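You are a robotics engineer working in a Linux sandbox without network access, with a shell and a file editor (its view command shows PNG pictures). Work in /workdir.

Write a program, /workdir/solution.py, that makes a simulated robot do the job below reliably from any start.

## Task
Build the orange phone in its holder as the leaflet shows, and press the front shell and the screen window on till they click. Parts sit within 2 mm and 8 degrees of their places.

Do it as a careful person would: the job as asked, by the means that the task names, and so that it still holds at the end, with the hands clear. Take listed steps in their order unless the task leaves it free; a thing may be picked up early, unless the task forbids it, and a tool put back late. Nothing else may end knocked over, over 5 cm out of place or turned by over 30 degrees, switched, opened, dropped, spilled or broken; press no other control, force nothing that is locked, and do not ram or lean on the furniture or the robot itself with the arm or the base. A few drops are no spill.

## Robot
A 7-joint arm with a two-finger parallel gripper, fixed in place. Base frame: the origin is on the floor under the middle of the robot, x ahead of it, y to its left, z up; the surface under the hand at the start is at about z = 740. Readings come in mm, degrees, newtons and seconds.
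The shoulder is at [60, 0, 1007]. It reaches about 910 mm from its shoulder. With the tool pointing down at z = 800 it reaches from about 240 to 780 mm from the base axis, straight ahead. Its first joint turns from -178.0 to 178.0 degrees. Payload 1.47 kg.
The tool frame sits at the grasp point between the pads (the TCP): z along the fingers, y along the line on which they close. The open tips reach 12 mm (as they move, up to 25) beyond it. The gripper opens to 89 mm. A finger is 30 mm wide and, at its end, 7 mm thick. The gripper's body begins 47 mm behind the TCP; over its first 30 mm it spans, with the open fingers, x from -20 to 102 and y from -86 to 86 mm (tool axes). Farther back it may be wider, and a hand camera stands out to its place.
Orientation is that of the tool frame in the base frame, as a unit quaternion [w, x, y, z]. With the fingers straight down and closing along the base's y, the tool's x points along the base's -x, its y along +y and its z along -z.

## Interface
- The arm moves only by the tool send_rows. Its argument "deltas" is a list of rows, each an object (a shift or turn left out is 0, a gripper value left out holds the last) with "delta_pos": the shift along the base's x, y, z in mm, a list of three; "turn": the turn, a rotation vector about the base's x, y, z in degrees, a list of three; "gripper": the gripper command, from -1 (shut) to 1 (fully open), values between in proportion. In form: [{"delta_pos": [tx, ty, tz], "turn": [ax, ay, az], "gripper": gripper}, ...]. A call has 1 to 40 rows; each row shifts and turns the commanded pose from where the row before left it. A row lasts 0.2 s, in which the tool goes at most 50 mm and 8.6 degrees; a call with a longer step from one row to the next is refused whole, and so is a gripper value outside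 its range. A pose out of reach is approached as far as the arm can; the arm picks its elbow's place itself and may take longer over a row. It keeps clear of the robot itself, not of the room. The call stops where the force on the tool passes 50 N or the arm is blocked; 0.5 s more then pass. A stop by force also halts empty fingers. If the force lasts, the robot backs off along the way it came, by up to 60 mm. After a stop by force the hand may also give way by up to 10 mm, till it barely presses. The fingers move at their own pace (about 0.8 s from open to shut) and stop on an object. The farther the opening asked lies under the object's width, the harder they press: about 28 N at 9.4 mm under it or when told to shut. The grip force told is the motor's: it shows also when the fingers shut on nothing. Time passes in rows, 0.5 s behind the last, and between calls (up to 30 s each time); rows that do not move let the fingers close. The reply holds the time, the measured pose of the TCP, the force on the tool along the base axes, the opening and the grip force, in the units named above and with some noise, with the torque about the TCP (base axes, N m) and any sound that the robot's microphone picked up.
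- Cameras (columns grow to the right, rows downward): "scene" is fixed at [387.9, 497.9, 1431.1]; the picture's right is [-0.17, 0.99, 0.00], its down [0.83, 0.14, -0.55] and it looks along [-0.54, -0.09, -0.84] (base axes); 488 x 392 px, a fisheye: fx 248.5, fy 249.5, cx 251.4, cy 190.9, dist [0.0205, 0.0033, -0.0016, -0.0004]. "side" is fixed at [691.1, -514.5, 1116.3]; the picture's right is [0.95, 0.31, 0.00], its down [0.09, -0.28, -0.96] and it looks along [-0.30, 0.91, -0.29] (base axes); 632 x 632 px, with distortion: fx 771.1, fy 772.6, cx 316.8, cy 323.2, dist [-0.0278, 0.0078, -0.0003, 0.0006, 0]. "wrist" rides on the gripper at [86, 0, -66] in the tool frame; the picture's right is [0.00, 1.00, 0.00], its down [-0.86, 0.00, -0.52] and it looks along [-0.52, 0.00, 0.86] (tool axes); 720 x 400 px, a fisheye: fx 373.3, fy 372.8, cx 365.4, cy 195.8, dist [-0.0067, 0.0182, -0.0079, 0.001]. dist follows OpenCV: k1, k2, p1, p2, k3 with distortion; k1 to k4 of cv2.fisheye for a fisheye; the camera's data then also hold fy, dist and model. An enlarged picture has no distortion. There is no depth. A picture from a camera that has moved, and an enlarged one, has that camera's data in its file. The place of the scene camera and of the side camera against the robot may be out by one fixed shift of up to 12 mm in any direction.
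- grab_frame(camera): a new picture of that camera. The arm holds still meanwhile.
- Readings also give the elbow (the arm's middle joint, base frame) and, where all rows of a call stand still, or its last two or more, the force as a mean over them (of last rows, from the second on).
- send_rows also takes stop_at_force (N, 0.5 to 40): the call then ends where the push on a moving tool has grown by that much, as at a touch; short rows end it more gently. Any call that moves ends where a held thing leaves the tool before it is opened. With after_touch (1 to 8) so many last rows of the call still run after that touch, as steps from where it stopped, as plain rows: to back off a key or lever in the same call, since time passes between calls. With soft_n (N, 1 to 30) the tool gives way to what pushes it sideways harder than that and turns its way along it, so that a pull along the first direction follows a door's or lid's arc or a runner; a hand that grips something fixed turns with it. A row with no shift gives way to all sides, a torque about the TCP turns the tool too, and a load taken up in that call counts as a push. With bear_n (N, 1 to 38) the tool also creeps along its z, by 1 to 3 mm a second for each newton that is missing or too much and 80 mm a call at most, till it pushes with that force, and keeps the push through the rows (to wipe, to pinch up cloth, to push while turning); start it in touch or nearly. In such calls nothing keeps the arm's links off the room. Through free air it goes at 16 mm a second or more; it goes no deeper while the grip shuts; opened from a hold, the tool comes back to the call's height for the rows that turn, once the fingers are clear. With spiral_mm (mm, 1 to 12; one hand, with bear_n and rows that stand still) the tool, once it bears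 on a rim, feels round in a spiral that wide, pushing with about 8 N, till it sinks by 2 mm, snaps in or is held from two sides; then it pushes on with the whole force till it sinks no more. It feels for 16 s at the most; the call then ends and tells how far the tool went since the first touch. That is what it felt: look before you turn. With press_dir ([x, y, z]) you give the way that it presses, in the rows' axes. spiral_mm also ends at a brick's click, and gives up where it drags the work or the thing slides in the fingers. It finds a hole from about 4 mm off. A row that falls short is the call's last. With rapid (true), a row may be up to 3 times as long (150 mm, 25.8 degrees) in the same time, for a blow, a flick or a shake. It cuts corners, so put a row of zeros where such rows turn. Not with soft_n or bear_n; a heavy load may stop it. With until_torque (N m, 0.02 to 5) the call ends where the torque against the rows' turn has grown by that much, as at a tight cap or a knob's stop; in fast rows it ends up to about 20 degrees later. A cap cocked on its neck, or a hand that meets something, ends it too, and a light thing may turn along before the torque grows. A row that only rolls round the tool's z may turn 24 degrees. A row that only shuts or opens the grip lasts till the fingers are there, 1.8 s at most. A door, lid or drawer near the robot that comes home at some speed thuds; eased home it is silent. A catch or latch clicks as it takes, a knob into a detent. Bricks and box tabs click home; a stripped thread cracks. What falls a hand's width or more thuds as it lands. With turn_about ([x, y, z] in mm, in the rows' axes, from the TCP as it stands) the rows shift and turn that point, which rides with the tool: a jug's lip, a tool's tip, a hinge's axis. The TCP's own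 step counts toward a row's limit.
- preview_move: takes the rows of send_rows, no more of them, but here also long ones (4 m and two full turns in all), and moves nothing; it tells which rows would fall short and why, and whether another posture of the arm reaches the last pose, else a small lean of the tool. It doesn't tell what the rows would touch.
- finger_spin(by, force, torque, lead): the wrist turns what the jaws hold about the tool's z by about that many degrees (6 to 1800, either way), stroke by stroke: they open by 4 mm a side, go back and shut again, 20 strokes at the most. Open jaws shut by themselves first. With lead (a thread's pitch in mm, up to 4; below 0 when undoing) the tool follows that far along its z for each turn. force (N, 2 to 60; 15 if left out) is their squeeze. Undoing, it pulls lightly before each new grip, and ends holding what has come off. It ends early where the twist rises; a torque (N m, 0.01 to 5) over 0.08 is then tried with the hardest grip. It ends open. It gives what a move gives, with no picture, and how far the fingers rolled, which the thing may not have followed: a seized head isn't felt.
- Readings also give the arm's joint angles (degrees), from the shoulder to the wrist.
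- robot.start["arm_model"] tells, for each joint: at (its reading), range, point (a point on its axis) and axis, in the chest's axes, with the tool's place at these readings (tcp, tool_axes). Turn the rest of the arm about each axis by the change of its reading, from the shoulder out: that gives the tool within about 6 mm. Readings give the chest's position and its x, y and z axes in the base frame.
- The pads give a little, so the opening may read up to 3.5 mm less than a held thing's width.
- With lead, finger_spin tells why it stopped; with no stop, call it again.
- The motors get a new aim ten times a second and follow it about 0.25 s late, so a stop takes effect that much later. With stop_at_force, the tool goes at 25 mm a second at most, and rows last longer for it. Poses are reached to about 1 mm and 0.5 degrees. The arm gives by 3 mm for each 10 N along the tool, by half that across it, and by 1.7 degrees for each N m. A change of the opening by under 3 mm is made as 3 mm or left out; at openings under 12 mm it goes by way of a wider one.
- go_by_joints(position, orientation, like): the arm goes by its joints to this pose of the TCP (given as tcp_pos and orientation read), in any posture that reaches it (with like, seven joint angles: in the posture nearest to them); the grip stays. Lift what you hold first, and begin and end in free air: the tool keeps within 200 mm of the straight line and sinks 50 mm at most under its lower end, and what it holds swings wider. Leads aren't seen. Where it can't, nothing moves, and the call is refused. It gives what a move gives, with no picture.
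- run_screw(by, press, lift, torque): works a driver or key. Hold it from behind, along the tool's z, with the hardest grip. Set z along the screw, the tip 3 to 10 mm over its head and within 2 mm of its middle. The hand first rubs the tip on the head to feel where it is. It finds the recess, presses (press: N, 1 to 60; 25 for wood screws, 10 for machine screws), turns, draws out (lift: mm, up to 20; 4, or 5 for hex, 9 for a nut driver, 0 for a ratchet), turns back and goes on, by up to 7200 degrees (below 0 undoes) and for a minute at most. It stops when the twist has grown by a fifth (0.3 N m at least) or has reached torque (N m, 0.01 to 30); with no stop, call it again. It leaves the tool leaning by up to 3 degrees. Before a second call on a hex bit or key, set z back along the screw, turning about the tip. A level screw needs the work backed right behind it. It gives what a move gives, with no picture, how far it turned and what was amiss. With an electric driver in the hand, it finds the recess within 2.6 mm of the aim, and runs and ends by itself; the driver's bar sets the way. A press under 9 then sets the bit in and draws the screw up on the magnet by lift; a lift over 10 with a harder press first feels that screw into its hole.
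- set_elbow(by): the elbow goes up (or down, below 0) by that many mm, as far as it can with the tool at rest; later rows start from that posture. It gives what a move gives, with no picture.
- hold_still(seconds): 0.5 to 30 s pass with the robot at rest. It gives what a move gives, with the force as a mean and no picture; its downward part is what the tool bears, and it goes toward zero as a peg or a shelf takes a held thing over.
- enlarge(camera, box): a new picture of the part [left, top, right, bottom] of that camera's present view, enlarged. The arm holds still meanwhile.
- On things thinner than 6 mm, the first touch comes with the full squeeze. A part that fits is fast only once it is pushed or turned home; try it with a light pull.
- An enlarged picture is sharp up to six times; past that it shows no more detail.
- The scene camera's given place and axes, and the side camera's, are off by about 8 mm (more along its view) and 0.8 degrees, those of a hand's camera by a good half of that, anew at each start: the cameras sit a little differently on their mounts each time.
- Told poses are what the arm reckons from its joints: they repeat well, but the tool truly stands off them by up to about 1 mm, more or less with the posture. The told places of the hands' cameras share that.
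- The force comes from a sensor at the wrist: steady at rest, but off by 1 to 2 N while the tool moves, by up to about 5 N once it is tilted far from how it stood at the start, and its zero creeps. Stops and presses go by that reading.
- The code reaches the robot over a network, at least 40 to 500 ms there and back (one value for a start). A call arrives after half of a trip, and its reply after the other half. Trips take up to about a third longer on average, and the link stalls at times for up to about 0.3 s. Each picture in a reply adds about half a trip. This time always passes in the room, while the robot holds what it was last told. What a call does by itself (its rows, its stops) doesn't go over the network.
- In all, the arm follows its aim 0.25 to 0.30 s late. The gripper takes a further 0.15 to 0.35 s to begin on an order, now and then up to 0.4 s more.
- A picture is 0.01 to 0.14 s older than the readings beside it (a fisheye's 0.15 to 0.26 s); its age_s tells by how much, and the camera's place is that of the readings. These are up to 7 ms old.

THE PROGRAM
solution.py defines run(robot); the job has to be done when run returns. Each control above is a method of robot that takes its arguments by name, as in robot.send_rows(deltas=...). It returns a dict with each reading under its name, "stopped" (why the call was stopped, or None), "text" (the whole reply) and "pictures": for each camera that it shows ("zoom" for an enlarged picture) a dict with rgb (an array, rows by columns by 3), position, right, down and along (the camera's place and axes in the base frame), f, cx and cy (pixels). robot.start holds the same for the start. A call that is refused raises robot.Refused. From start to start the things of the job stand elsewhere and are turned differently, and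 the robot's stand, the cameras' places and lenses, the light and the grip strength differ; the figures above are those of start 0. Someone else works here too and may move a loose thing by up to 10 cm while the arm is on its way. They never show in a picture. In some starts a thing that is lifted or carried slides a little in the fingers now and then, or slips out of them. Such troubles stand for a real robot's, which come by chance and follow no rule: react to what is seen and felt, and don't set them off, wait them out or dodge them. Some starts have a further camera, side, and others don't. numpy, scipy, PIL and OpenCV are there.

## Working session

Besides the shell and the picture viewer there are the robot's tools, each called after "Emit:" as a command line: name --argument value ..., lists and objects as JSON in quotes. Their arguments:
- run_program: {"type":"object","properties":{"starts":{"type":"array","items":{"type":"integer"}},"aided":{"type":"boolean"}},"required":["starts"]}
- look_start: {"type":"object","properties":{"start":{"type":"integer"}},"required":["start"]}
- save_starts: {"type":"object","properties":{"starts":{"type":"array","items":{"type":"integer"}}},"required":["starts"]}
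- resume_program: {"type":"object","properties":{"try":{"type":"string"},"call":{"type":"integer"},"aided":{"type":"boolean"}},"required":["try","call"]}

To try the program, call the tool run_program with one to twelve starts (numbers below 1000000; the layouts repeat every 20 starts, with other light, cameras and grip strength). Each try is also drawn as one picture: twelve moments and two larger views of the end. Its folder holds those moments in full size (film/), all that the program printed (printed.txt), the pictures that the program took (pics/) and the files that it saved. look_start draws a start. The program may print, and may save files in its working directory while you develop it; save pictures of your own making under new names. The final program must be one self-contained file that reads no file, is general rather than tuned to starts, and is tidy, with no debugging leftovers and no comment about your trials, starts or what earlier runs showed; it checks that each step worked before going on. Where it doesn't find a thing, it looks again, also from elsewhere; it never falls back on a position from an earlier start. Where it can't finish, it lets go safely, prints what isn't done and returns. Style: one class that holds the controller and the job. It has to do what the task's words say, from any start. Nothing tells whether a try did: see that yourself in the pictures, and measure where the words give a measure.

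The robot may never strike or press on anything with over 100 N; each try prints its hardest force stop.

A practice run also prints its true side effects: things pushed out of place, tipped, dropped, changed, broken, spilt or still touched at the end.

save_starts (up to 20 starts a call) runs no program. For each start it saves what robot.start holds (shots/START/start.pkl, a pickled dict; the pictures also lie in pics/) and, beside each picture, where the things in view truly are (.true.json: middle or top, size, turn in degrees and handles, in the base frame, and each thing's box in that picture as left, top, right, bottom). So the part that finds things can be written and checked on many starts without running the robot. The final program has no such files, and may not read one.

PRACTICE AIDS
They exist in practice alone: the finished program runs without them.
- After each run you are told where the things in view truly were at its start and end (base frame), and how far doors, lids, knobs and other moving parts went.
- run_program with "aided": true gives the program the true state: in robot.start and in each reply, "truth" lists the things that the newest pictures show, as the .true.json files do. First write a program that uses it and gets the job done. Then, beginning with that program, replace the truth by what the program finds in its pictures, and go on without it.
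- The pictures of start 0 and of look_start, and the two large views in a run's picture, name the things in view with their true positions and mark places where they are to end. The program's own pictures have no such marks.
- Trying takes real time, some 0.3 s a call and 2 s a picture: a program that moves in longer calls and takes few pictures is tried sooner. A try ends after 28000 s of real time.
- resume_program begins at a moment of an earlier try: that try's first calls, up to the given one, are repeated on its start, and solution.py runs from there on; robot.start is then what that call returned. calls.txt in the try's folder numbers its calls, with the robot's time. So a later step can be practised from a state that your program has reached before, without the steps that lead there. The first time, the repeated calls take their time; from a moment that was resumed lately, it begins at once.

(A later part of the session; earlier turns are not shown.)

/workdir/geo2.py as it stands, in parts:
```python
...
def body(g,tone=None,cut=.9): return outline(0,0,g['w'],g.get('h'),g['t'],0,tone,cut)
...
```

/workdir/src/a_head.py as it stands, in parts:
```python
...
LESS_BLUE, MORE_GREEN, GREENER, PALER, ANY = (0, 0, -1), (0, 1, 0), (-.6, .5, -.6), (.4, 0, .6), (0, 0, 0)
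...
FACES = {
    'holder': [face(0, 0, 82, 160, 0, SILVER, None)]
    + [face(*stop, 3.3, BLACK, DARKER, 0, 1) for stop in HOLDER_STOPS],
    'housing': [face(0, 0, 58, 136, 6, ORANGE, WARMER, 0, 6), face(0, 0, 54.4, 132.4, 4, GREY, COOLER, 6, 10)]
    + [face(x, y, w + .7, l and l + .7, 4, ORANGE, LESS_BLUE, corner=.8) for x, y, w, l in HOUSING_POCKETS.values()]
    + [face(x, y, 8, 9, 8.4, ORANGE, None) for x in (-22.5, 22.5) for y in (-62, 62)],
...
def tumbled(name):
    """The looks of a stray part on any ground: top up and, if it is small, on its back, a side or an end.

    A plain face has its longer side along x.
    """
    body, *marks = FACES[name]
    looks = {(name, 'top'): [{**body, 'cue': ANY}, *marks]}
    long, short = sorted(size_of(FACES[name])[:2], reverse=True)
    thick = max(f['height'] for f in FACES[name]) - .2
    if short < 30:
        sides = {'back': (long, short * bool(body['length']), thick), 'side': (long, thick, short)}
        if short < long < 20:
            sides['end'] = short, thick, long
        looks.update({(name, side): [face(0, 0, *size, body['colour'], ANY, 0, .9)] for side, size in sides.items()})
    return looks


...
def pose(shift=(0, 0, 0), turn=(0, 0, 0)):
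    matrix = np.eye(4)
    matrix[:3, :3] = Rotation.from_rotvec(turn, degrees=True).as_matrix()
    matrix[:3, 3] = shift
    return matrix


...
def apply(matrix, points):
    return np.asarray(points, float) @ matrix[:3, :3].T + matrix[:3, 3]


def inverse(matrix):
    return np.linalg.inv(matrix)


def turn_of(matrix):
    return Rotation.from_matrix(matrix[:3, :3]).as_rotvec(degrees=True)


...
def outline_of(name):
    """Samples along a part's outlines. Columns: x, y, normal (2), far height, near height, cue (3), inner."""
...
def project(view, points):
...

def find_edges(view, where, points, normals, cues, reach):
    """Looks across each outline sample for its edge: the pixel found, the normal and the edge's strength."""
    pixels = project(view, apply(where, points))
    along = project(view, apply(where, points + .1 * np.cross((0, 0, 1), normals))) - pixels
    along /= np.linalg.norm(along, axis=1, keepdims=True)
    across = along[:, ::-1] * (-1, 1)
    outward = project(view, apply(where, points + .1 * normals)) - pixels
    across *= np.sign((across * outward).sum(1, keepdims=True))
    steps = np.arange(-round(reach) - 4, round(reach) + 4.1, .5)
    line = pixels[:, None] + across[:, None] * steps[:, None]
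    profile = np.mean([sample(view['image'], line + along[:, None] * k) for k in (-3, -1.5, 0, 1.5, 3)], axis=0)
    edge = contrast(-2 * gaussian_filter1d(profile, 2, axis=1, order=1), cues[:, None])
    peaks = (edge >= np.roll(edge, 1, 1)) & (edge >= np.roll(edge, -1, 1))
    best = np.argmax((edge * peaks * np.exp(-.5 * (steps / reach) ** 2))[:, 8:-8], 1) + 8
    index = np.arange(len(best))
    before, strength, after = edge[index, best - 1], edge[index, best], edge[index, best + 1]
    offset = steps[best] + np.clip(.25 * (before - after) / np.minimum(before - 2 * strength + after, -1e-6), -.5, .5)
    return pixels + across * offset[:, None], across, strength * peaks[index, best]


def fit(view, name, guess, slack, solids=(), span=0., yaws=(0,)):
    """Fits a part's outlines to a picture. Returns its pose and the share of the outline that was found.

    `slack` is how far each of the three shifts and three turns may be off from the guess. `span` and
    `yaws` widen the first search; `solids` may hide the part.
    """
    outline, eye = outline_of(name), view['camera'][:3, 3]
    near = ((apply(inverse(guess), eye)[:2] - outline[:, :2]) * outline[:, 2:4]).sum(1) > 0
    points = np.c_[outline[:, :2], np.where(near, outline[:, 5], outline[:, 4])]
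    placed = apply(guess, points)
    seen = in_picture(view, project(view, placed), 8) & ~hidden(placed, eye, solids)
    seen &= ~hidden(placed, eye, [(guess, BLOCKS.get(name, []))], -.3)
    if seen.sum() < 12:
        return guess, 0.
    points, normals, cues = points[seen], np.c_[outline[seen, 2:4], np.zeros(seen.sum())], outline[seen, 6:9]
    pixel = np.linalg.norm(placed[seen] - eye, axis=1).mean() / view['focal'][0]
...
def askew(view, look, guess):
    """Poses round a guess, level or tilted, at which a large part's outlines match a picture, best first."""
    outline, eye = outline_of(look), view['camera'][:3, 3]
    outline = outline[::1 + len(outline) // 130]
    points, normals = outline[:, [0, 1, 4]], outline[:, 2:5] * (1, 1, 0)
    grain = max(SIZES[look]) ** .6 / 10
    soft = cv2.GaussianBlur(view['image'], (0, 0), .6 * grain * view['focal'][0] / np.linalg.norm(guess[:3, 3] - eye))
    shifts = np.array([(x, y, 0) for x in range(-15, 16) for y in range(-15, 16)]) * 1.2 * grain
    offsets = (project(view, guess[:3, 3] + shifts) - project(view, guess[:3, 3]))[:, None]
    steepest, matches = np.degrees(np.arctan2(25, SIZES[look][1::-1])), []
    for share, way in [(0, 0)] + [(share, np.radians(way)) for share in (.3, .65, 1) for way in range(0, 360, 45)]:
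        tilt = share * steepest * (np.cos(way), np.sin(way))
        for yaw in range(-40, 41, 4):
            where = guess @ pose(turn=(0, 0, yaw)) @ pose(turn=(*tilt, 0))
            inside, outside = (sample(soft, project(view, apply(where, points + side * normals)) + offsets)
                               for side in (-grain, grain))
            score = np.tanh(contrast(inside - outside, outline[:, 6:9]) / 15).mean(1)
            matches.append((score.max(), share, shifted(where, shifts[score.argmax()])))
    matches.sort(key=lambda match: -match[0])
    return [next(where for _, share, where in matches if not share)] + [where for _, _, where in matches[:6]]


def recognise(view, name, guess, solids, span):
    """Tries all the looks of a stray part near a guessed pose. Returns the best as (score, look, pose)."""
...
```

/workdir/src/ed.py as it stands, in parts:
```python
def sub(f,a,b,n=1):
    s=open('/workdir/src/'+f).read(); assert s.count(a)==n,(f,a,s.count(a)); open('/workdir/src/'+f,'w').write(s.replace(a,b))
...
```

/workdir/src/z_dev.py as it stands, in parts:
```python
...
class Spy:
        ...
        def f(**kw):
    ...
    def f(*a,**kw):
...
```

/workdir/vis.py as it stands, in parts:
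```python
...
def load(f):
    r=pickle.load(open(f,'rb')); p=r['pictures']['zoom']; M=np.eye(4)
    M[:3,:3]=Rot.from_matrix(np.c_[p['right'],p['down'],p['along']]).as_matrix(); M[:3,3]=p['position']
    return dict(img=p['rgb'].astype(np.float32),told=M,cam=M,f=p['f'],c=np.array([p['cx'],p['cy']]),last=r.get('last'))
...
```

```bash
cd /workdir/src && cat z_dev.py mk.sh ed.py t_hand.py; cd ..; cat f.sh t_veil.py t_ask.py vf.py; ls runs | tail -30
```

```text
import pickle,os,sys,time,re
np.set_printoptions(precision=2,suppress=True,linewidth=200)
_fit=fit; _n=[0]; _B=[None]; _Q=[0]
def V(a): return '['+' '.join('%.2f'%x for x in a)+']'
def HP(M): R=inverse(_B[0].holder)@M; return V(R[:3,3])+V(turn_of(R))
def fit(view,name,guess,slack,solids=(),span=0.,yaws=(0,)):
    M,f=_fit(view,name,guess,slack,solids,span,yaws)
    if _Q[0]: return M,f
    _n[0]+=1; D=inverse(guess)@M; H=_B[0].holder; R=M if H is None else inverse(H)@M
    print('   fit#%d %s f=%.2f d=%s %s at %s %s'%(_n[0],name if isinstance(name,str) else '/'.join(name),f,V(D[:3,3]),V(turn_of(D)),V(R[:3,3]),V(turn_of(R))))
    if 'id' not in view:
        view['id']=_n[0]; cv2.imwrite('img%04d.jpg'%_n[0],view['image'].astype(np.uint8)[:,:,::-1],[1,97])
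    pickle.dump(dict(view={k:v for k,v in view.items() if k!='image'},name=name,guess=guess,slack=slack,solids=solids,span=span,yaws=yaws,M=M,f=f),open('fit%04d.pkl'%_n[0],'wb'))
    return M,f
_arr=arrivals
def arrivals(before,after,name):
    r=_arr(before,after,name); b=_B[0]; print('   arrivals#%d'%b.robot.n,[V(apply(inverse(b.holder),p)[:2]) for p in r[:5]])
    pickle.dump([before,after],open('survey_%d.pkl'%b.robot.n,'wb')); return r
_rec=recognise
def recognise(*a):
    r=_rec(*a); print('   recognise %.2f %s %s'%(r[0],r[1][1],HP(r[2]))); return r
NM={'phone cell':'cell','vibrator motor':'motor','rear camera':'camera','torch diode':'left diode','aerial strip':'aerial','mouthpiece capsule':'mouthpiece','main board':'board','phone screen':'screen','call key strip':'call keys','rear housing':'housing'}
class Spy:
    def __init__(s,r): s.r=r; s.Refused=r.Refused; s.start=r.start; s.n=0
    def __getattr__(s,k):
        def f(**kw):
            try: r=getattr(s.r,k)(**kw)
            except s.r.Refused as e: print('   REFUSED',k,e); raise
            s.n+=1
            if r.get('truth') is not None and _B[0].cur:
                b=_B[0]; T=r['truth']; T=T['things'] if isinstance(T,dict) else T
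                T=sorted(T,key=lambda t:np.linalg.norm(np.subtract(t['centre'],b.reply['tcp_pos'])))
                for t in T:
                    if NM.get(t['name'],t['name'])==b.cur.replace('right diode','left diode') and k=='enlarge':
                        print('   TRUE',V(apply(inverse(b.holder),t['centre'])),'yaw %.0f'%((t['yaw']-yaw_of(b.holder)+180)%360-180),'tilt',t.get('tilt'),t['foot_top_z']); break
            if 'tcp_pos' in r and k!='enlarge':
                known={'stopped','text','clock','tcp_pos','orientation','contact_force','torque','opening','grip_force','joint angles','elbow','pictures','chest position','chest axes','truth','stops so far'}
                ex={a:str(b)[:90] for a,b in r.items() if a not in known and not a.startswith(('mean','joints allow','stopped in row'))}
                st=re.sub(r'stopped in row (\d+): the force on the tool changed by as much.*',r'T\1',r['stopped'] or '')[:330]
                print('      %d %s t=%.1f p=%s F=%s o=%s %s %s %s'%(s.n,k[:4],r['clock'],r['tcp_pos'],r['contact_force'],r['opening'],np.round(r['joint angles']).astype(int).tolist() if k!='send_rows' or len(kw['deltas'])>9 and 'stop_at_force' not in kw else '',st,ex or ''))
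            return r
        return f
def toss(b,name):
    g=b.rng; a=apply(inverse(b.holder),(b.tool()@b.held)[:3,3]); t=g.uniform(0,1); t=1 if g.uniform()<.15 else t
    p=a*(1-t)+apply(inverse(b.holder),b.seat(name)[:3,3])*t+(*g.uniform(-1,1,2)*(25 if is_small(name) else 12),0); p[1]=np.clip(p[1],-140,85 if is_small(name) else 45); p[2]=0
    for i in range(30):
        lean=g.choice([-30,-20,0,25,55]) if is_small(name) else np.degrees(np.arcsin(abs(b.held[0,2])))+g.uniform(-8,8)
        T=attitude(yaw_of(b.aim)-90+g.uniform(-1,1)*(50 if is_small(name) else 12),lean); T=shifted(T,apply(b.holder,p)-(T@b.held)[:3,3]); T[2,3]+=b.clear_height()-750+max(4,30*np.sin(np.radians(-lean)))
        if b.reaches(T): break
    print('TOSS',name,V(p),lean); del b.loose[name]
    b.move((shifted(b.aim,(0,0,15)),8),*b.route(shifted(b.aim,(0,0,15)),T,12),settle=2); b.move(opening=b.width+8); b.summary.append('toss'); return False
def wrap(b,k):
    o=getattr(b,k)
    def f(*a,**kw):
        if k=='rub' and b.held is None: print('   RUB',V(a[0]))
        if k in('assemble','pick','inspect','insert','check','recover'): print('%s %s'%(k.upper(),a[0]))
        if k=='release': print('RELEASE',b.cur)
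        if k=='rescue': print('RESCUE',a[0],HP(a[1]),a[2]); b.n_res+=1
        if k=='examine': print('EXAMINE',HP(a[1]),a[2])
        if k=='review' and a[0] in COVERED: print('REVIEW')
        if k=='assemble':
            if b.cur!=a[0]: b.n_ins=b.n_pick=b.n_res=0; b.t0=time.time()
            b.cur=a[0]
        if k in('assemble','check','recover'): save(b)
        if k=='candidates': _Q[0]=1
        if k=='pick': b.n_pick+=1
        if k=='insert' and a[0] in b.tosses: b.tosses.remove(a[0]); return toss(b,a[0])
        r=o(*a,**kw)
        if k=='free_grips' and a[2]<1: r=list(islice(r,5))
        _Q[0]=0
        if k=='rub' and b.held is not None: D=inverse(b.seat(b.cur))@b.tool()@b.held; print('   touch Wiggle part-seat %s %s'%(V(D[:3,3]),V(turn_of(D))))
        if k=='touch':
            extra='tip %.2f'%(b.fingertip_height()-b.holder[2,3])
            if b.held is not None:
                D=inverse(b.seat(b.cur))@b.tool()@b.held; extra='part-seat %s %s'%(V(D[:3,3]),V(turn_of(D))); b.n_ins+=1
            elif b.cur: extra+=' proud %.2f'%(b.fingertip_height()-apply(b.seat(b.cur),FEEL_AT.get(b.cur,(0,0,SIZES[b.cur][2])))[2]-b.felt_bias*(b.cur in FELT_FLAT))
            print('   touch',r,extra)
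        elif k=='candidates': print('   cand',a[0],[('%.2f'%s,V((inverse(b.holder)@w)[:2,3]),round(yaw_of(inverse(b.holder)@w))) for s,w in r[:3]])
        elif k=='inspect': print('   inspect',None if r is None else HP(r[0]))
        elif k=='examine': print('   examine',None if r is None else (r[0][1],HP(r[1])))
        elif k=='drag': print('   drag',r,HP(b.loose[a[0][0]])); b.summary+=['drag']*r
        elif k=='free_grips' and a[2]<1: print('   grips',[(round(yaw_of(g)-90),round(np.degrees(np.arccos(-g[2,2]))),round(_),'%.1f'%apply(g,(-15,0,finger_reach(w)))[2]) for g,w,_ in r[:6]])
        elif k=='pick':
            x=''
            if b.held is not None: x='low %.2f lean %.0f dz 0'%(apply(inverse(b.held),[(x,0,finger_reach(b.reply['opening'])) for x in(-15,15)])[:,2].min(),np.degrees(np.arcsin(b.held[0,2]))*1)
            print('   pick',r,x)
        elif k=='assemble':
            ok=a[0] in b.fitted
            print('=> %s %s off %s picks %d touches %d t=%.0f real %.0f'%(a[0],ok,V(b.fitted[a[0]][:2,3]) if ok else '',b.n_pick,b.n_ins,b.reply['clock'],time.time()-b.t0))
            if ok or not r: b.summary.append('%s%s:%d/%d%s'%('' if r else 'FAIL ',a[0][:7],b.n_pick,b.n_ins,'R%d'%b.n_res if b.n_res else ''))
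        elif k=='calibrate': X=inverse(b.mount)@b.hand_eye; print('CAL',r,X[:3,3],turn_of(X),b.holder[:3,3])
        elif k=='take_stock': pickle.dump(b.overviews,open('survey_0.pkl','wb')); print('STOCK',len(b.homes),len(b.overviews))
        elif k in('insert','find_holder','check','press','recover'): print('  ',k,r)
        if k=='insert' and not r: b.summary.append('LOST')
        if k=='assemble' and not r and GOON and a[0] not in('housing','board','shell'): b.fitted[a[0]]=np.eye(4); return True
        return r
    setattr(b,k,f)
GOON=True; TOSS=None
def save(b):
    d={k:v for k,v in b.__dict__.items() if k!='robot' and not callable(v) and k not in('overviews','reply','lens','before')}
    d['reply']={k:v for k,v in b.reply.items() if k!='pictures'}
    pickle.dump(d,open('state_%d.pkl'%b.robot.n,'wb')); print('   state',b.robot.n)
def run(robot):
    spy=Spy(robot)
    b=_B[0]=PhoneBuilder(spy); b.cur=None; b.summary=[]; b.rng=np.random.default_rng(int(robot.start['pictures']['wrist']['rgb'].sum()))
    b.tosses=list(TOSS(b.rng)) if TOSS else []
    for k in('assemble','pick','inspect','press','insert','release','check','touch','calibrate','find_holder','candidates','rub','recover','examine','rescue','review','free_grips','take_stock','drag'): wrap(b,k)
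    so=sys.stdout; sys.stdout=open('log.txt','w',buffering=1)
    try: b.build()
    except Exception:
        import traceback; traceback.print_exc(file=sys.stdout); b.summary.append('CRASH '+traceback.format_exc()[-300:])
    finally:
        sys.stdout=so; print(' '.join(s for s in b.summary if not s.endswith((':1/1',':1/2'))),'| fitted',len(b.fitted))
def only(b):
    need=set(b.tosses)|{'housing'}|set(EXTRA)
    if need&{'earpiece','screen','number pad','call keys','shell','window'}: need.add('board')
    if 'window' in need: need.add('shell')
    for name in STEPS:
        for i in range(5):
            if name in need and name not in b.fitted and not b.assemble(name): return
EXTRA=[]
def short(): PhoneBuilder.finish=only
SMALL=[n for n in HOUSING_POCKETS if n!='cell']
BIG=['cell','board','screen','number pad','call keys','earpiece','shell','window','housing']
#!/bin/bash
cd /workdir/src; { cat a_head.py b_core.py c_job.py z_dev.py; echo "$1"; } > ../solution.py; python -m py_compile ../solution.py
def sub(f,a,b,n=1):
    s=open('/workdir/src/'+f).read(); assert s.count(a)==n,(f,a,s.count(a)); open('/workdir/src/'+f,'w').write(s.replace(a,b))
A,B,C,Z='a_head.py','b_core.py','c_job.py','z_dev.py'
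exec(open('/workdir/src/t_grip.py').read().split("if __name__")[0])
T=pickle.load(open('/workdir/src/truth.pkl','rb'))
NEW=list(HAND); OLD=HAND[:6]
for L in range(20):
    b.holder=level(H[L]); b.holder[2,3]=750; b.fitted={k:np.eye(4) for k in('housing','board','shell')}; b.elbow_side=-1 if bearing_of(b.holder)>0 else 1
    out=[]
    for n in STEPS:
        w=T[L].get(n)
        if w is None: continue
        if is_round(n): w=b.presented(n,pose(w[:3,3],(0,0,yaw_of(b.holder))))
        G=[]
        for HAND in (OLD,NEW):
            g=b.grip(n,w); G.append(None if g is None else (round(yaw_of(g)-90+360)%360,round(np.degrees(np.arccos(-g[2,2])))))
        if G[0]!=G[1] or g is None: out.append((n,G))
        if g is not None:
            ok=[any(b.reaches(shifted(w@g@pose((0,s,0)),(0,0,l))) for s in ss for l in (20,35,50)) for ss in ((50,-50),(0,))]
            if not all(ok): out.append((n,'view',ok))
    print(L,out)
#!/bin/bash
./rl.sh $1 "$2" | grep -v "^EXAMINE\|^   touch False" | grep -v "${4:-recognise}" | sed 's/\[-\?0.0 -\?0.0 /[/; s/ proud.*//; s/^ *//' | cut -c1-110 | sed -n "$3"; echo
import sys,pickle,re,glob
exec(open('/workdir/src/a_head.py').read())
np.set_printoptions(precision=2,suppress=True)
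for d in sorted(glob.glob('runs/02[458]_*')):
    L=open(d+'/log.txt').read().split('\n'); ph=None; out=[]; done=set()
    for l in L:
        if re.match('INSPECT|PICK|INSERT|CHECK|RECOVER',l): ph=l[:4]
        m=re.search(r'fit#(\d+) window f=',l)
        if m and (ph not in done or ph=='CHEC' and len(out)<5):
            done.add(ph); f=pickle.load(open(d+'/fit%04d.pkl'%int(m[1]),'rb')); v=f['view']; im=cv2.imread(d+'/img%04d.jpg'%v['id'])[:,:,::-1].astype(np.float32)
            v['image']=np.repeat((im*v['balance']).min(-1,keepdims=True),3,-1)
            M,fo=fit(v,'window',f['guess'],f['slack'],f['solids'],f['span'],f['yaws']); D=inverse(f['guess'] if ph=='CHEC' else f['M'])@M
            out.append('%s %.2f>%.2f %.1f,%.1f'%(ph[:1]+ph[3],f['f'],fo,*D[:2,3]))
    if out: print(d[5:8],d.split('start')[1],' | '.join(out))
import sys,pickle,re,glob,time
exec(open('/workdir/src/a_head.py').read())
np.set_printoptions(precision=1,suppress=True)
for run in sys.argv[1:]:
  for d in sorted(glob.glob('runs/'+run+'*')):
    L=open(d+'/log.txt').read().split('\n'); cur=None; n=0; seen=set()
    st=sorted(glob.glob(d+'/state_*.pkl'),key=lambda s:int(s.split('_')[-1][:-4])); H=pickle.load(open(st[-1],'rb'))['holder']
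    for i,l in enumerate(L):
        if l.startswith('EXAMINE'):
            T=[x for x in L[i:i+12] if 'TRUE' in x]; F=[x for x in L[i:i+14] if 'fit#' in x]
            if not F or '/top' not in F[0]: continue
            k=int(re.search(r'fit#(\d+)',F[0])[1]); f=pickle.load(open(d+'/fit%04d.pkl'%k,'rb')); name=f['name'][0]
            if is_small(name) or not T: continue
            c=np.array([float(x) for x in re.search(r'\[(.*?)\]',T[0])[1].split()]); g=inverse(H)@f['guess']
            e=np.linalg.norm(g[:2,3]-c[:2])
            key=(T[0],round(e/12))
            if key in seen: continue
            seen.add(key)
            v=f['view']; v['image']=cv2.imread(d+'/img%04d.jpg'%v['id'])[:,:,::-1].astype(np.float32)
            guess=pose(f['guess'][:3,3],(0,0,yaw_of(H))); t=time.time()
            s,look,w=recognise(v,name,guess,f['solids'],3.5); R=inverse(H)@w
            print(d[-4:],k,name,'lead off %.0f'%e,'s=%.2f'%s,'err',apply(R,(0,0,SIZES[name][2]/2))-c,'yaw %.0f tilt %.0f'%(yaw_of(R),np.degrees(np.arccos(R[2,2]))),'| true',re.search('yaw.*tilt \S+',T[0])[0],'%.0fs'%(time.time()-t),flush=True)
# vf.py run fitnumbers... [-c cols] [-s size] [-z margin] [-n]
import sys,pickle,os
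exec(open('/workdir/src/a_head.py').read())
a=sys.argv[1:]; o=dict(c=4,s=480,z=14,n=0)
for k in list(o):
    if '-'+k in a: i=a.index('-'+k); o[k]=int(a[i+1]); del a[i:i+2]
tiles=[]; run=None
for x in a:
    if not x.split(',')[0].isdigit(): run=x; continue
    ns=[int(t) for t in x.split(',')]; ds=[pickle.load(open('/workdir/runs/%s/fit%04d.pkl'%(run,n),'rb')) for n in ns]
    d=ds[0]; v=d['view']; im=cv2.imread('/workdir/runs/%s/img%04d.jpg'%(run,v['id']))[:,:,::-1]; v['image']=im
    w,l,h=SIZES[d['name']]; P=project(v,apply(d['M'],[(x*(w/2+o['z']),y*(l/2+o['z']),z) for x in(-1,1) for y in(-1,1) for z in(0,h)])).clip(0,im.shape[0])
    half=np.ptp(P,axis=0).max()/2; mid=(P.min(0)+P.max(0))/2; k=o['s']/(2*half)
    A=np.array([[k,0,-(mid[0]-half)*k],[0,k,-(mid[1]-half)*k]]); t=cv2.warpAffine(np.ascontiguousarray(im[:,:,::-1]),A,(o['s'],o['s']),flags=cv2.INTER_CUBIC)
    t=(255*(t/255.)**.75).astype(np.uint8)
    for d,col in zip(ds,[(0,255,0),(255,0,255),(0,255,255)]):
        if o['n']: break
        ol=outline_of(d['name']); eye=v['camera'][:3,3]; near=((apply(inverse(d['M']),eye)[:2]-ol[:,:2])*ol[:,2:4]).sum(1)>0
        pl=apply(d['M'],np.c_[ol[:,:2],np.where(near,ol[:,5],ol[:,4])]); hid=hidden(pl,eye,d['solids'])
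        for p,hh in zip(project(v,pl)@A[:,:2].T+A[:,2],hid): cv2.circle(t,tuple((p*4).astype(int).tolist()),4,(0,0,255) if hh else col,-1,shift=2)
    cv2.putText(t,'%s #%s %s %.2f'%(run.split('start')[1],x,ds[0]['name'],ds[0]['f']),(4,16),0,.5,(0,255,255),1); tiles.append(t)
while len(tiles)%o['c']: tiles.append(tiles[0]*0)
cv2.imwrite('/workdir/v/a.png',np.vstack([np.hstack(tiles[i:i+o['c']]) for i in range(0,len(tiles),o['c'])]))
025_start93
025_start96
025_start98
025_start99
026_start1000
026_start1003
026_start1004
026_start1009
026_start1011
026_start1014
027_start1020
027_start1021
027_start1022
027_start1025
027_start1026
027_start1027
027_start1028
027_start1032
027_start1033
027_start1035
028_start1043
028_start1044
028_start1046
028_start1049
028_start1050
028_start1051
028_start1056
028_start1057
028_start1058
028_start1059
```

```bash
cd /workdir; for s in 1043 1050 1051 1058 1059 1057; do echo == $s; awk '/TOSS window/{p=1} p' runs/028_start$s/log.txt | grep -v "^      [0-9]* send" | grep -v "holder f=\|shell f=\|window/top\|state" | cut -c1-130 | head -40; awk '/TOSS window/{p=1} p' runs/028_start$s/log.txt | grep -i "snap\|click" | cut -c1-200; done
```

```text
== 1043
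TOSS window [-21.55 15.11 0.00] -3.704262347687915
RELEASE window
RECOVER window
   arrivals#618 ['[-121.45 -79.26]', '[-15.15 14.81]']
EXAMINE [-120.81 -78.73 1.60][-0.00 -0.00 0.00] 3.5
   recognise 0.46 top [-127.19 -88.99 1.88][3.91 18.28 1.08]
   examine None
EXAMINE [-17.77 12.30 15.60][-0.00 -0.00 0.00] 3.5
      622 go_b t=1652.8 p=[472.4, 302.9, 855.2] F=[-0.2, 0.0, -0.3] o=88.9 [-47, 38, 77, 135, -84, 24, 49]  
   recognise 1.00 top [0.16 23.21 18.72][-1.07 -1.33 -0.11]
   examine ('top', '[0.35 23.35 15.90][-0.00 -0.00 -0.10]')
CHECK window
   fit#311 window f=0.61 d=[3.07 -1.63 0.00] [-0.00 0.00 -0.00] at [3.13 21.96 15.90] [-0.00 0.00 -0.02]
   touch True tip 17.07 proud 0.17
   press None
   touch True tip 16.09 proud -0.81
   RUB [-1.01 3.33 0.00]
   fit#314 window f=0.65 d=[2.94 -1.62 0.00] [-0.00 -0.00 -0.01] at [2.69 21.97 15.90] [-0.00 -0.00 -0.02]
   touch True tip 15.77 proud -1.13
   press None
   touch False tip 12.60 proud -4.30
   RUB [-0.93 3.22 0.00]
   fit#317 window f=0.66 d=[2.98 -1.61 0.00] [0.00 0.00 0.00] at [2.74 21.98 15.90] [0.00 0.00 -0.01]
   touch False tip 12.94 proud -3.97
   check False
EXAMINE [2.74 21.98 15.90][0.00 0.00 -0.01] 8
   recognise 1.00 top [-0.17 23.38 18.38][-0.46 -0.15 -0.01]
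   examine ('top', '[-0.21 23.62 15.90][-0.00 -0.00 -0.01]')
RESCUE ('window', 'top') [-0.21 23.62 15.90][-0.00 -0.00 -0.01] 0
   drag False [-0.21 23.62 15.90][-0.00 -0.00 -0.01]
   grips []
EXAMINE [-0.21 23.62 15.90][-0.00 -0.00 -0.01] 8
   recognise 1.00 top [-0.23 23.66 18.24][0.36 0.04 0.02]
   examine ('top', '[-0.23 23.64 15.90][-0.00 -0.00 0.02]')
RESCUE ('window', 'top') [-0.23 23.64 15.90][-0.00 -0.00 0.02] 1
   drag False [-0.23 23.64 15.90][-0.00 -0.00 0.02]
   grips []
EXAMINE [-0.23 23.64 15.90][-0.00 -0.00 0.02] 8
   recognise 1.00 top [-0.05 23.61 18.25][-0.86 0.13 0.01]
   examine ('top', '[-0.05 23.70 15.90][-0.00 -0.00 0.00]')
== 1050
TOSS window [-9.93 12.49 0.00] 8.082194204272994
RELEASE window
RECOVER window
   arrivals#475 ['[-9.50 15.19]', '[-123.67 -81.75]']
EXAMINE [-12.56 12.57 15.77][-0.00 -0.00 0.00] 3.5
   recognise 1.00 top [-0.05 23.34 18.65][-1.01 -0.55 -0.33]
   examine ('top', '[0.21 23.53 15.90][-0.00 -0.00 -0.33]')
CHECK window
   fit#249 window f=0.54 d=[3.11 -1.68 0.00] [0.00 0.00 -0.00] at [3.33 21.96 15.90] [0.00 0.00 -0.30]
   touch True tip 18.55 proud 1.77
   press None
   touch True tip 18.16 proud 1.38
   RUB [-0.97 3.40 0.00]
   fit#252 window f=0.51 d=[3.11 -1.69 0.00] [-0.00 -0.00 -0.01] at [3.30 21.91 15.90] [-0.00 -0.00 -0.07]
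   touch True tip 17.94 proud 1.17
   press None
   touch True tip 18.14 proud 1.37
   RUB [-0.98 3.40 0.00]
   fit#255 window f=0.57 d=[3.10 -1.68 0.00] [0.00 0.00 0.01] at [3.20 22.29 15.90] [0.00 0.00 -0.00]
   touch True tip 18.09 proud 1.31
   press None
   touch True tip 17.79 proud 1.01
   RUB [-0.99 3.38 0.00]
   fit#258 window f=0.59 d=[3.10 -1.73 0.00] [-0.00 -0.00 -0.04] at [2.92 22.15 15.90] [-0.00 -0.00 -0.04]
   touch True tip 17.19 proud 0.42
   press None
   touch True tip 17.29 proud 0.51
   RUB [-0.96 3.42 0.00]
   fit#261 window f=0.61 d=[3.10 -1.72 0.00] [-0.00 -0.00 -0.03] at [2.72 21.83 15.90] [-0.00 -0.00 -0.02]
   touch True tip 16.43 proud -0.35
   press None
   touch True tip 16.23 proud -0.55
   check True
   recover True
=> window True off [2.00 -1.72] picks 1 touches 0 t=1887 real 549
Not fitted: cell, motor, earphone connector, camera, left diode, right diode, mouthpiece, charging connector, aerial, earpiece, sc
== 1051
TOSS window [0.40 28.04 0.00] 4.5227858304050805
RELEASE window
RECOVER window
   arrivals#339 ['[3.77 30.16]', '[-116.85 -79.72]']
EXAMINE [0.32 26.76 15.31][0.00 -0.00 -0.00] 3.5
   recognise 1.00 top [-0.10 23.60 18.20][0.46 0.35 -0.03]
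      343 go_b t=949.6 p=[484.9, 217.7, 873.6] F=[-0.6, -0.1, 0.3] o=88.8 [-69, 38, 87, 142, -73, 21, 30]  
   examine ('top', '[-0.13 23.87 15.90][0.00 -0.00 -0.03]')
CHECK window
   fit#227 window f=0.62 d=[-3.06 -1.62 0.00] [-0.00 0.00 0.14] at [-2.99 22.03 15.90] [-0.00 0.00 0.09]
   touch True tip 17.70 proud 0.80
   press None
   touch True tip 17.70 proud 0.80
   RUB [3.29 -1.06 -0.00]
   fit#230 window f=0.63 d=[3.06 -1.65 0.00] [0.00 0.00 0.12] at [2.99 21.99 15.90] [0.00 0.00 0.08]
   touch True tip 17.81 proud 0.91
   press None
   touch True tip 17.72 proud 0.82
   RUB [-0.96 3.34 0.00]
   fit#233 window f=0.67 d=[-3.03 -1.58 0.00] [-0.00 0.00 0.10] at [-2.76 22.07 15.90] [-0.00 0.00 0.08]
   touch True tip 17.79 proud 0.89
   press None
   touch True tip 17.66 proud 0.76
   RUB [3.25 -1.06 -0.00]
   fit#236 window f=0.62 d=[-3.04 -1.60 0.00] [-0.00 0.00 0.11] at [-2.59 22.05 15.90] [-0.00 0.00 0.08]
   touch True tip 17.49 proud 0.59
   press None
   touch True tip 17.73 proud 0.83
   RUB [3.27 -1.06 -0.00]
   fit#239 window f=0.64 d=[3.03 -1.61 0.00] [0.00 0.00 0.07] at [3.07 22.03 15.90] [0.00 0.00 0.08]
   touch True tip 17.77 proud 0.87
   press None
   touch True tip 17.47 proud 0.57
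   RUB [-0.97 3.29 0.00]
   fit#242 window f=0.65 d=[-3.05 -1.57 0.00] [-0.00 0.00 0.13] at [-3.00 22.40 15.90] [-0.00 0.00 0.10]
   touch True tip 17.39 proud 0.49
   press None
   touch True tip 17.49 proud 0.59
   RUB [3.25 -1.09 -0.00]
   check False
      540 send t=1454.4 p=[515.3, 246.3, 790.9] F=[-4.0, -4.0, 17.0] o=0.0   {'heard': 'snap'}
== 1058
TOSS window [-8.68 32.35 0.00] -7.084694802910125
RELEASE window
RECOVER window
   arrivals#459 ['[-115.22 -89.25]', '[-7.63 36.11]']
EXAMINE [-114.65 -88.66 1.72][0.00 0.00 0.00] 3.5
   recognise 0.40 top [-93.44 -81.28 2.78][-22.20 -18.22 -0.28]
   examine None
EXAMINE [-10.70 32.07 15.72][0.00 0.00 0.00] 3.5
   recognise 0.99 top [-0.66 23.73 18.46][0.83 -0.66 0.02]
   examine ('top', '[-0.43 23.46 15.90][0.00 0.00 0.01]')
CHECK window
   fit#279 window f=0.63 d=[3.08 -1.78 0.00] [-0.00 -0.00 -0.00] at [2.75 21.91 15.90] [-0.00 -0.00 -0.05]
   touch True tip 17.82 proud 1.11
   press None
   touch True tip 17.85 proud 1.14
   RUB [-0.92 3.43 -0.00]
   fit#282 window f=0.63 d=[3.07 -1.70 0.00] [-0.00 -0.00 0.01] at [2.82 22.15 15.90] [-0.00 -0.00 0.02]
   touch True tip 18.13 proud 1.41
   press None
   touch True tip 18.18 proud 1.47
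   RUB [-0.98 3.37 -0.00]
   fit#285 window f=0.63 d=[3.07 -1.68 0.00] [-0.00 -0.00 0.01] at [2.92 22.15 15.90] [-0.00 -0.00 0.00]
   touch True tip 18.15 proud 1.44
   press None
   touch True tip 18.15 proud 1.44
   RUB [-0.99 3.36 -0.00]
   fit#288 window f=0.63 d=[3.09 -1.70 0.00] [0.00 0.00 0.00] at [2.70 22.29 15.90] [0.00 0.00 0.02]
   touch True tip 17.95 proud 1.24
   press None
   touch True tip 18.06 proud 1.35
   RUB [-0.98 3.39 -0.00]
   fit#291 window f=0.64 d=[3.08 -1.71 0.00] [-0.00 -0.00 0.03] at [2.72 22.69 15.90] [-0.00 -0.00 0.06]
   touch True tip 16.92 proud 0.21
   press None
   touch True tip 17.01 proud 0.30
   check True
   recover True
=> window True off [2.00 -1.71] picks 1 touches 0 t=1467 real 792
Not fitted: ringer, earphone connector, camera, left diode, right diode, mouthpiece, charging connector, aerial, earpiece, screen,
== 1059
TOSS window [1.70 10.48 0.00] 4.537488840927499
RELEASE window
RECOVER window
   arrivals#336 ['[-131.01 -73.77]', '[6.85 14.16]']
EXAMINE [-130.34 -73.27 1.66][0.00 0.00 0.00] 3.5
   recognise 0.40 top [-108.23 -79.49 1.63][23.63 -17.82 3.14]
   examine None
EXAMINE [2.60 11.86 15.66][0.00 0.00 0.00] 3.5
      340 go_b t=777.5 p=[251.9, 313.1, 864.9] F=[0.4, 0.0, -0.1] o=88.8 [-62, 47, 115, 163, -91, 43, 79]  
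   recognise 0.98 top [0.22 23.22 18.64][-1.11 0.37 0.01]
   examine ('top', '[0.20 23.29 15.90][0.00 0.00 0.00]')
CHECK window
   fit#232 window f=0.57 d=[3.09 -1.66 0.00] [-0.00 -0.00 -0.07] at [3.43 21.95 15.90] [-0.00 -0.00 -0.08]
   touch True tip 17.97 proud 1.07
   press None
   touch True tip 17.97 proud 1.07
   RUB [-1.01 3.36 -0.00]
   fit#235 window f=0.44 d=[-3.31 -1.11 0.00] [-0.00 0.00 5.34] at [-3.38 22.78 15.90] [-0.00 0.00 5.32]
   touch True tip 18.42 proud 1.52
   press None
   touch True tip 18.21 proud 1.31
   RUB [3.13 -1.55 -0.00]
   fit#238 window f=0.51 d=[3.11 -1.67 0.00] [-0.00 0.00 -0.03] at [3.15 22.42 15.90] [-0.00 0.00 -0.01]
   touch True tip 17.79 proud 0.89
   press None
   touch True tip 17.75 proud 0.85
   RUB [-1.02 3.38 -0.00]
   fit#241 window f=0.60 d=[3.12 -1.69 0.00] [0.00 0.00 -0.03] at [2.89 22.31 15.90] [0.00 0.00 -0.02]
   touch True tip 18.02 proud 1.12
   press None
   touch True tip 17.96 proud 1.06
   RUB [-1.01 3.40 -0.00]
   fit#244 window f=0.57 d=[3.06 -1.67 -0.00] [-0.00 -0.00 -0.00] at [2.75 22.06 15.90] [-0.00 -0.00 0.01]
   touch True tip 17.77 proud 0.87
   press None
   touch True tip 17.78 proud 0.88
   RUB [-0.98 3.35 -0.00]
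   fit#247 window f=0.51 d=[3.12 -1.68 -0.00] [-0.00 0.00 -0.02] at [2.86 22.20 15.90] [-0.00 0.00 -0.01]
   touch True tip 17.47 proud 0.57
   press None
== 1057
TOSS window [-59.86 -35.71 0.00] -2.7948075658274636
RELEASE window
RECOVER window
   arrivals#357 ['[-65.52 -37.23]', '[-119.15 -69.47]']
EXAMINE [-65.67 -37.73 -9.60][0.00 -0.00 -0.00] 3.5
   recognise 0.69 top [-62.02 -34.32 -12.39][-6.82 9.58 -1.65]
   examine ('top', '[-62.02 -34.32 -12.39][-6.82 9.58 -1.65]')
RESCUE ('window', 'top') [-62.02 -34.32 -12.39][-6.82 9.58 -1.65] 0
   drag False [-62.02 -34.32 -12.39][-6.82 9.58 -1.65]
   grips []
EXAMINE [-62.02 -34.32 -12.39][-6.82 9.58 -1.65] 8
   recognise 0.81 top [-62.34 -32.17 -17.62][-18.79 3.74 -2.75]
   examine ('top', '[-62.34 -32.17 -17.62][-18.79 3.74 -2.75]')
RESCUE ('window', 'top') [-62.34 -32.17 -17.62][-18.79 3.74 -2.75] 0
   drag False [-62.34 -32.17 -17.62][-18.79 3.74 -2.75]
   grips []
EXAMINE [-62.34 -32.17 -17.62][-18.79 3.74 -2.75] 8
   recognise 0.78 top [-62.36 -32.62 -16.89][-17.67 3.84 -2.82]
      373 go_b t=912.2 p=[436.2, 188.2, 856.3] F=[-1.1, 0.2, -0.6] o=88.8 [-83, 39, 93, 153, -81, 19, 34]  
   examine ('top', '[-62.36 -32.62 -16.89][-17.67 3.84 -2.82]')
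RESCUE ('window', 'top') [-62.36 -32.62 -16.89][-17.67 3.84 -2.82] 1
   drag False [-62.36 -32.62 -16.89][-17.67 3.84 -2.82]
   grips []
EXAMINE [-62.36 -32.62 -16.89][-17.67 3.84 -2.82] 8
   recognise 0.78 top [-62.34 -32.84 -16.89][-17.39 3.68 -2.89]
   examine ('top', '[-62.34 -32.72 -14.99][-17.39 3.68 -2.89]')
RESCUE ('window', 'top') [-62.34 -32.72 -14.99][-17.39 3.68 -2.89] 2
   drag False [-62.34 -32.72 -14.99][-17.39 3.68 -2.89]
   grips []
EXAMINE [-62.34 -32.72 -14.99][-17.39 3.68 -2.89] 8
   recognise 0.79 top [-62.29 -32.48 -16.96][-18.33 3.82 -2.82]
   examine ('top', '[-62.29 -32.48 -16.96][-18.33 3.82 -2.82]')
RESCUE ('window', 'top') [-62.29 -32.48 -16.96][-18.33 3.82 -2.82] 3
   drag False [-62.29 -32.48 -16.96][-18.33 3.82 -2.82]
   grips []
EXAMINE [-62.29 -32.48 -16.96][-18.33 3.82 -2.82] 8
   recognise 0.78 top [-62.00 -32.73 -16.84][-17.64 3.79 -2.85]
      393 go_b t=1049.7 p=[436.5, 187.6, 853.1] F=[-0.9, 0.0, -0.2] o=88.8 [-82, 39, 92, 152, -82, 18, 34]  
   examine ('top', '[-62.00 -32.73 -16.84][-17.64 3.79 -2.85]')
RESCUE ('window', 'top') [-62.00 -32.73 -16.84][-17.64 3.79 -2.85] 4
```

```bash
cd /workdir; python vf.py 028_start1059 216 028_start1051 203 028_start1050 225 028_start1057 228 -c 4 -s 420 -z 22
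```

```text
(no output)
```

View /workdir/v/a.png

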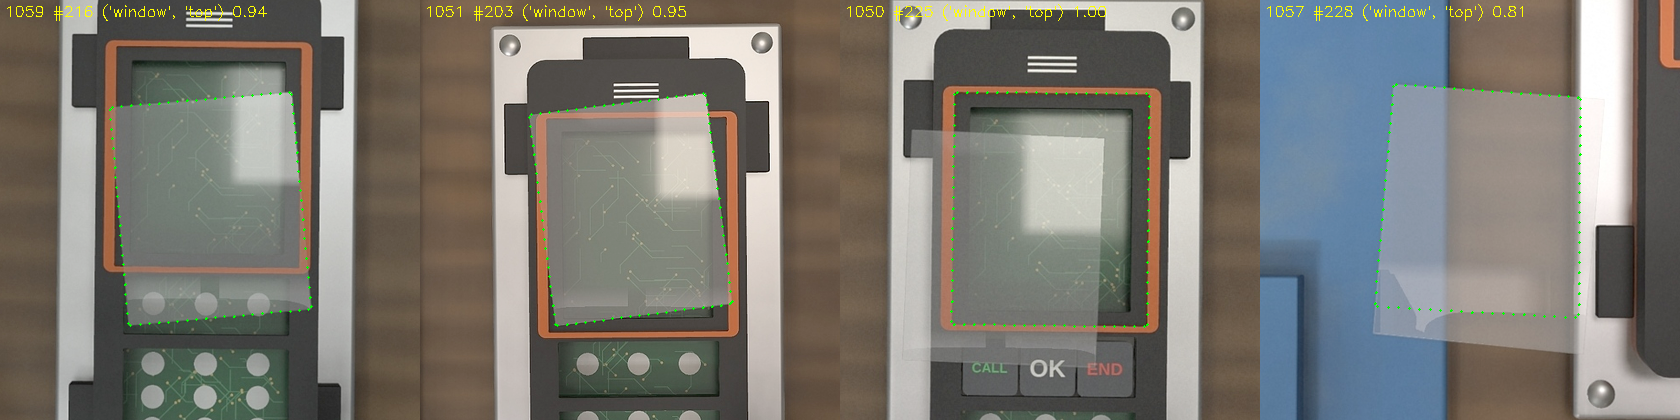

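```bash
cd /workdir/src && for f in a_head b_core c_job z_dev; do cp $f.py $f.028; done; cat > /tmp/e.py <<'EOF'
from ed import *
sub(A,"""    looks = {(name, 'top'): [{**body, 'cue': ANY}, *marks]}""","""    looks = {(name, 'top'): [body if body['cue'] is PALER else {**body, 'cue': ANY}, *marks]}""")
sub(A,"""def find_edges(view,""","""def prepared(view, name):
    \"\"\"A clear part shows by raising the weakest of the three colours, whatever it lies on.\"\"\"
    if FACES[name][0]['cue'] is not PALER:
        return view
    return {**view, 'image': np.repeat((view['image'] * view['balance']).min(-1, keepdims=True), 3, -1)}


def find_edges(view,""")
sub(A,"""    outline, eye = outline_of(name), view['camera'][:3, 3]
    near =""","""    view, outline, eye = prepared(view, name), outline_of(name), view['camera'][:3, 3]
    near =""")
sub(A,"""    outline, eye = outline_of(look), view['camera'][:3, 3]
    outline = outline[::""","""    view, outline, eye = prepared(view, look), outline_of(look), view['camera'][:3, 3]
    outline = outline[::""")
EOF
PYTHONPATH=. python /tmp/e.py; cd ..; cat > t_win.py <<'EOF'
import sys,pickle,re,glob,time
exec(open('/workdir/src/a_head.py').read())
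np.set_printoptions(precision=1,suppress=True)
tiles=[]
for d in sorted(glob.glob('runs/02[3-9]_*')):
    L=open(d+'/log.txt').read().split('\n'); seen=set()
    st=sorted(glob.glob(d+'/state_*.pkl'),key=lambda s:int(s.split('_')[-1][:-4])); H=pickle.load(open(st[-1],'rb'))['holder']
    for i,l in enumerate(L):
        if l.startswith('EXAMINE'):
            F=[x for x in L[i:i+14] if 'fit#' in x]
            if not F or 'window' not in F[0]: continue
            k=int(re.search(r'fit#(\d+)',F[0])[1]); f=pickle.load(open(d+'/fit%04d.pkl'%k,'rb')); name='window'
            p=np.array([float(x) for x in re.search(r'\[(.*?)\]',l)[1].split()]); key=tuple(np.round(p[:2]/25))
            if key in seen: continue
            seen.add(key)
            v=f['view']; im=cv2.imread(d+'/img%04d.jpg'%v['id']); v['image']=im[:,:,::-1].astype(np.float32)
            guess=H@pose(p); t=time.time()
            s,look,w=recognise(v,name,guess,f['solids'],3.5); R=inverse(H)@w
            print(d[5:],k,'s=%.2f'%s,R[:3,3],turn_of(R),'%.0fs'%(time.time()-t),flush=True)
            for q in project(v,apply(w,outline_of(look)[:,[0,1,4]])): cv2.circle(im,tuple(q.astype(int).tolist()),3,(0,255,0),-1)
            im=cv2.resize(im,(280,280),interpolation=cv2.INTER_AREA); cv2.putText(im,'%s #%d %.2f'%(d[-4:],k,s),(4,16),0,.5,(0,255,255),1); tiles.append(im)
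while len(tiles)%6: tiles.append(tiles[0]*0)
cv2.imwrite('v/a.png',np.vstack([np.hstack(tiles[i:i+6]) for i in range(0,len(tiles),6)]))
EOF
python t_win.py
```

```text
028_start1043 266 s=0.44 [-100.2  -72.6    5.7] [-17.8 -20.3  -0.7] 5s
028_start1043 287 s=0.92 [-23.5  14.   16.3] [-1.5  1.4  6.9] 5s
028_start1043 318 s=0.73 [-4.  25.8 10.4] [ 6.2  3.  -0.7] 5s
028_start1044 171 s=1.00 [-122.8  -60.1    2.6] [0.1 0.3 0.7] 5s
028_start1046 197 s=1.00 [-79.9 -36.8  -4.8] [-0.4 14.   2.5] 5s
028_start1046 241 s=1.00 [-128.3  -73.2    2.6] [0.3 0.4 2.2] 5s
028_start1049 276 s=0.43 [-75.9 -59.   -2.4] [-1.6  3.2  5.5] 5s
028_start1049 297 s=0.99 [-76.8 -43.7  -3.5] [-0.8  0.5  5.6] 5s
028_start1049 319 s=1.00 [-121.9  -76.8    2.9] [ 0.2  0.7 -0.2] 5s
028_start1050 225 s=0.67 [-11.2  13.8  16.7] [-2.1  2.2 -2. ] 5s
028_start1051 203 s=0.98 [-2.5 27.1 15.8] [-0.9  1.8  6.8] 5s
028_start1051 265 s=0.95 [-2.1 52.2 15.8] [-1.8  1.3  3.8] 5s
028_start1051 287 s=1.00 [-118.9  -83.7    1.8] [ 0.3  0.4 -0.6] 5s
028_start1056 172 s=0.55 [-117.1  -77.8   -6. ] [ 5.4  7.4 -4.2] 5s
028_start1056 194 s=1.00 [-134.5  -84.6    2.9] [0.5 0.4 1. ] 5s
028_start1057 199 s=0.81 [-61.  -36.6  -1.8] [-0.1 -5.4 -4.5] 5s
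028_start1057 221 s=0.57 [-65.3 -37.3  -8.9] [ -7.2 -27.3  -2.1] 5s
028_start1057 419 s=0.54 [-66.1 -38.3 -15.4] [ -7.7 -27.3  -1.9] 5s
028_start1058 234 s=0.39 [-123.1  -81.1    0.7] [ 0.8 -0.   1.3] 5s
028_start1058 255 s=0.79 [-9.9 31.  16.3] [-1.   0.9  3.1] 5s
028_start1059 187 s=0.38 [-124.9  -65.3   -0.6] [-0.3 -1.4  1.4] 5s
028_start1059 208 s=0.97 [ 1.3 10.2 16.6] [-1.1  1.   5.6] 5s
028_start1059 248 s=0.93 [-0.8 11.3 15.9] [-4.6  1.3 -0.2] 5s
028_start1059 270 s=1.00 [-0.4 23.7 16.6] [-1.5  0.2 -0.1] 5s
```

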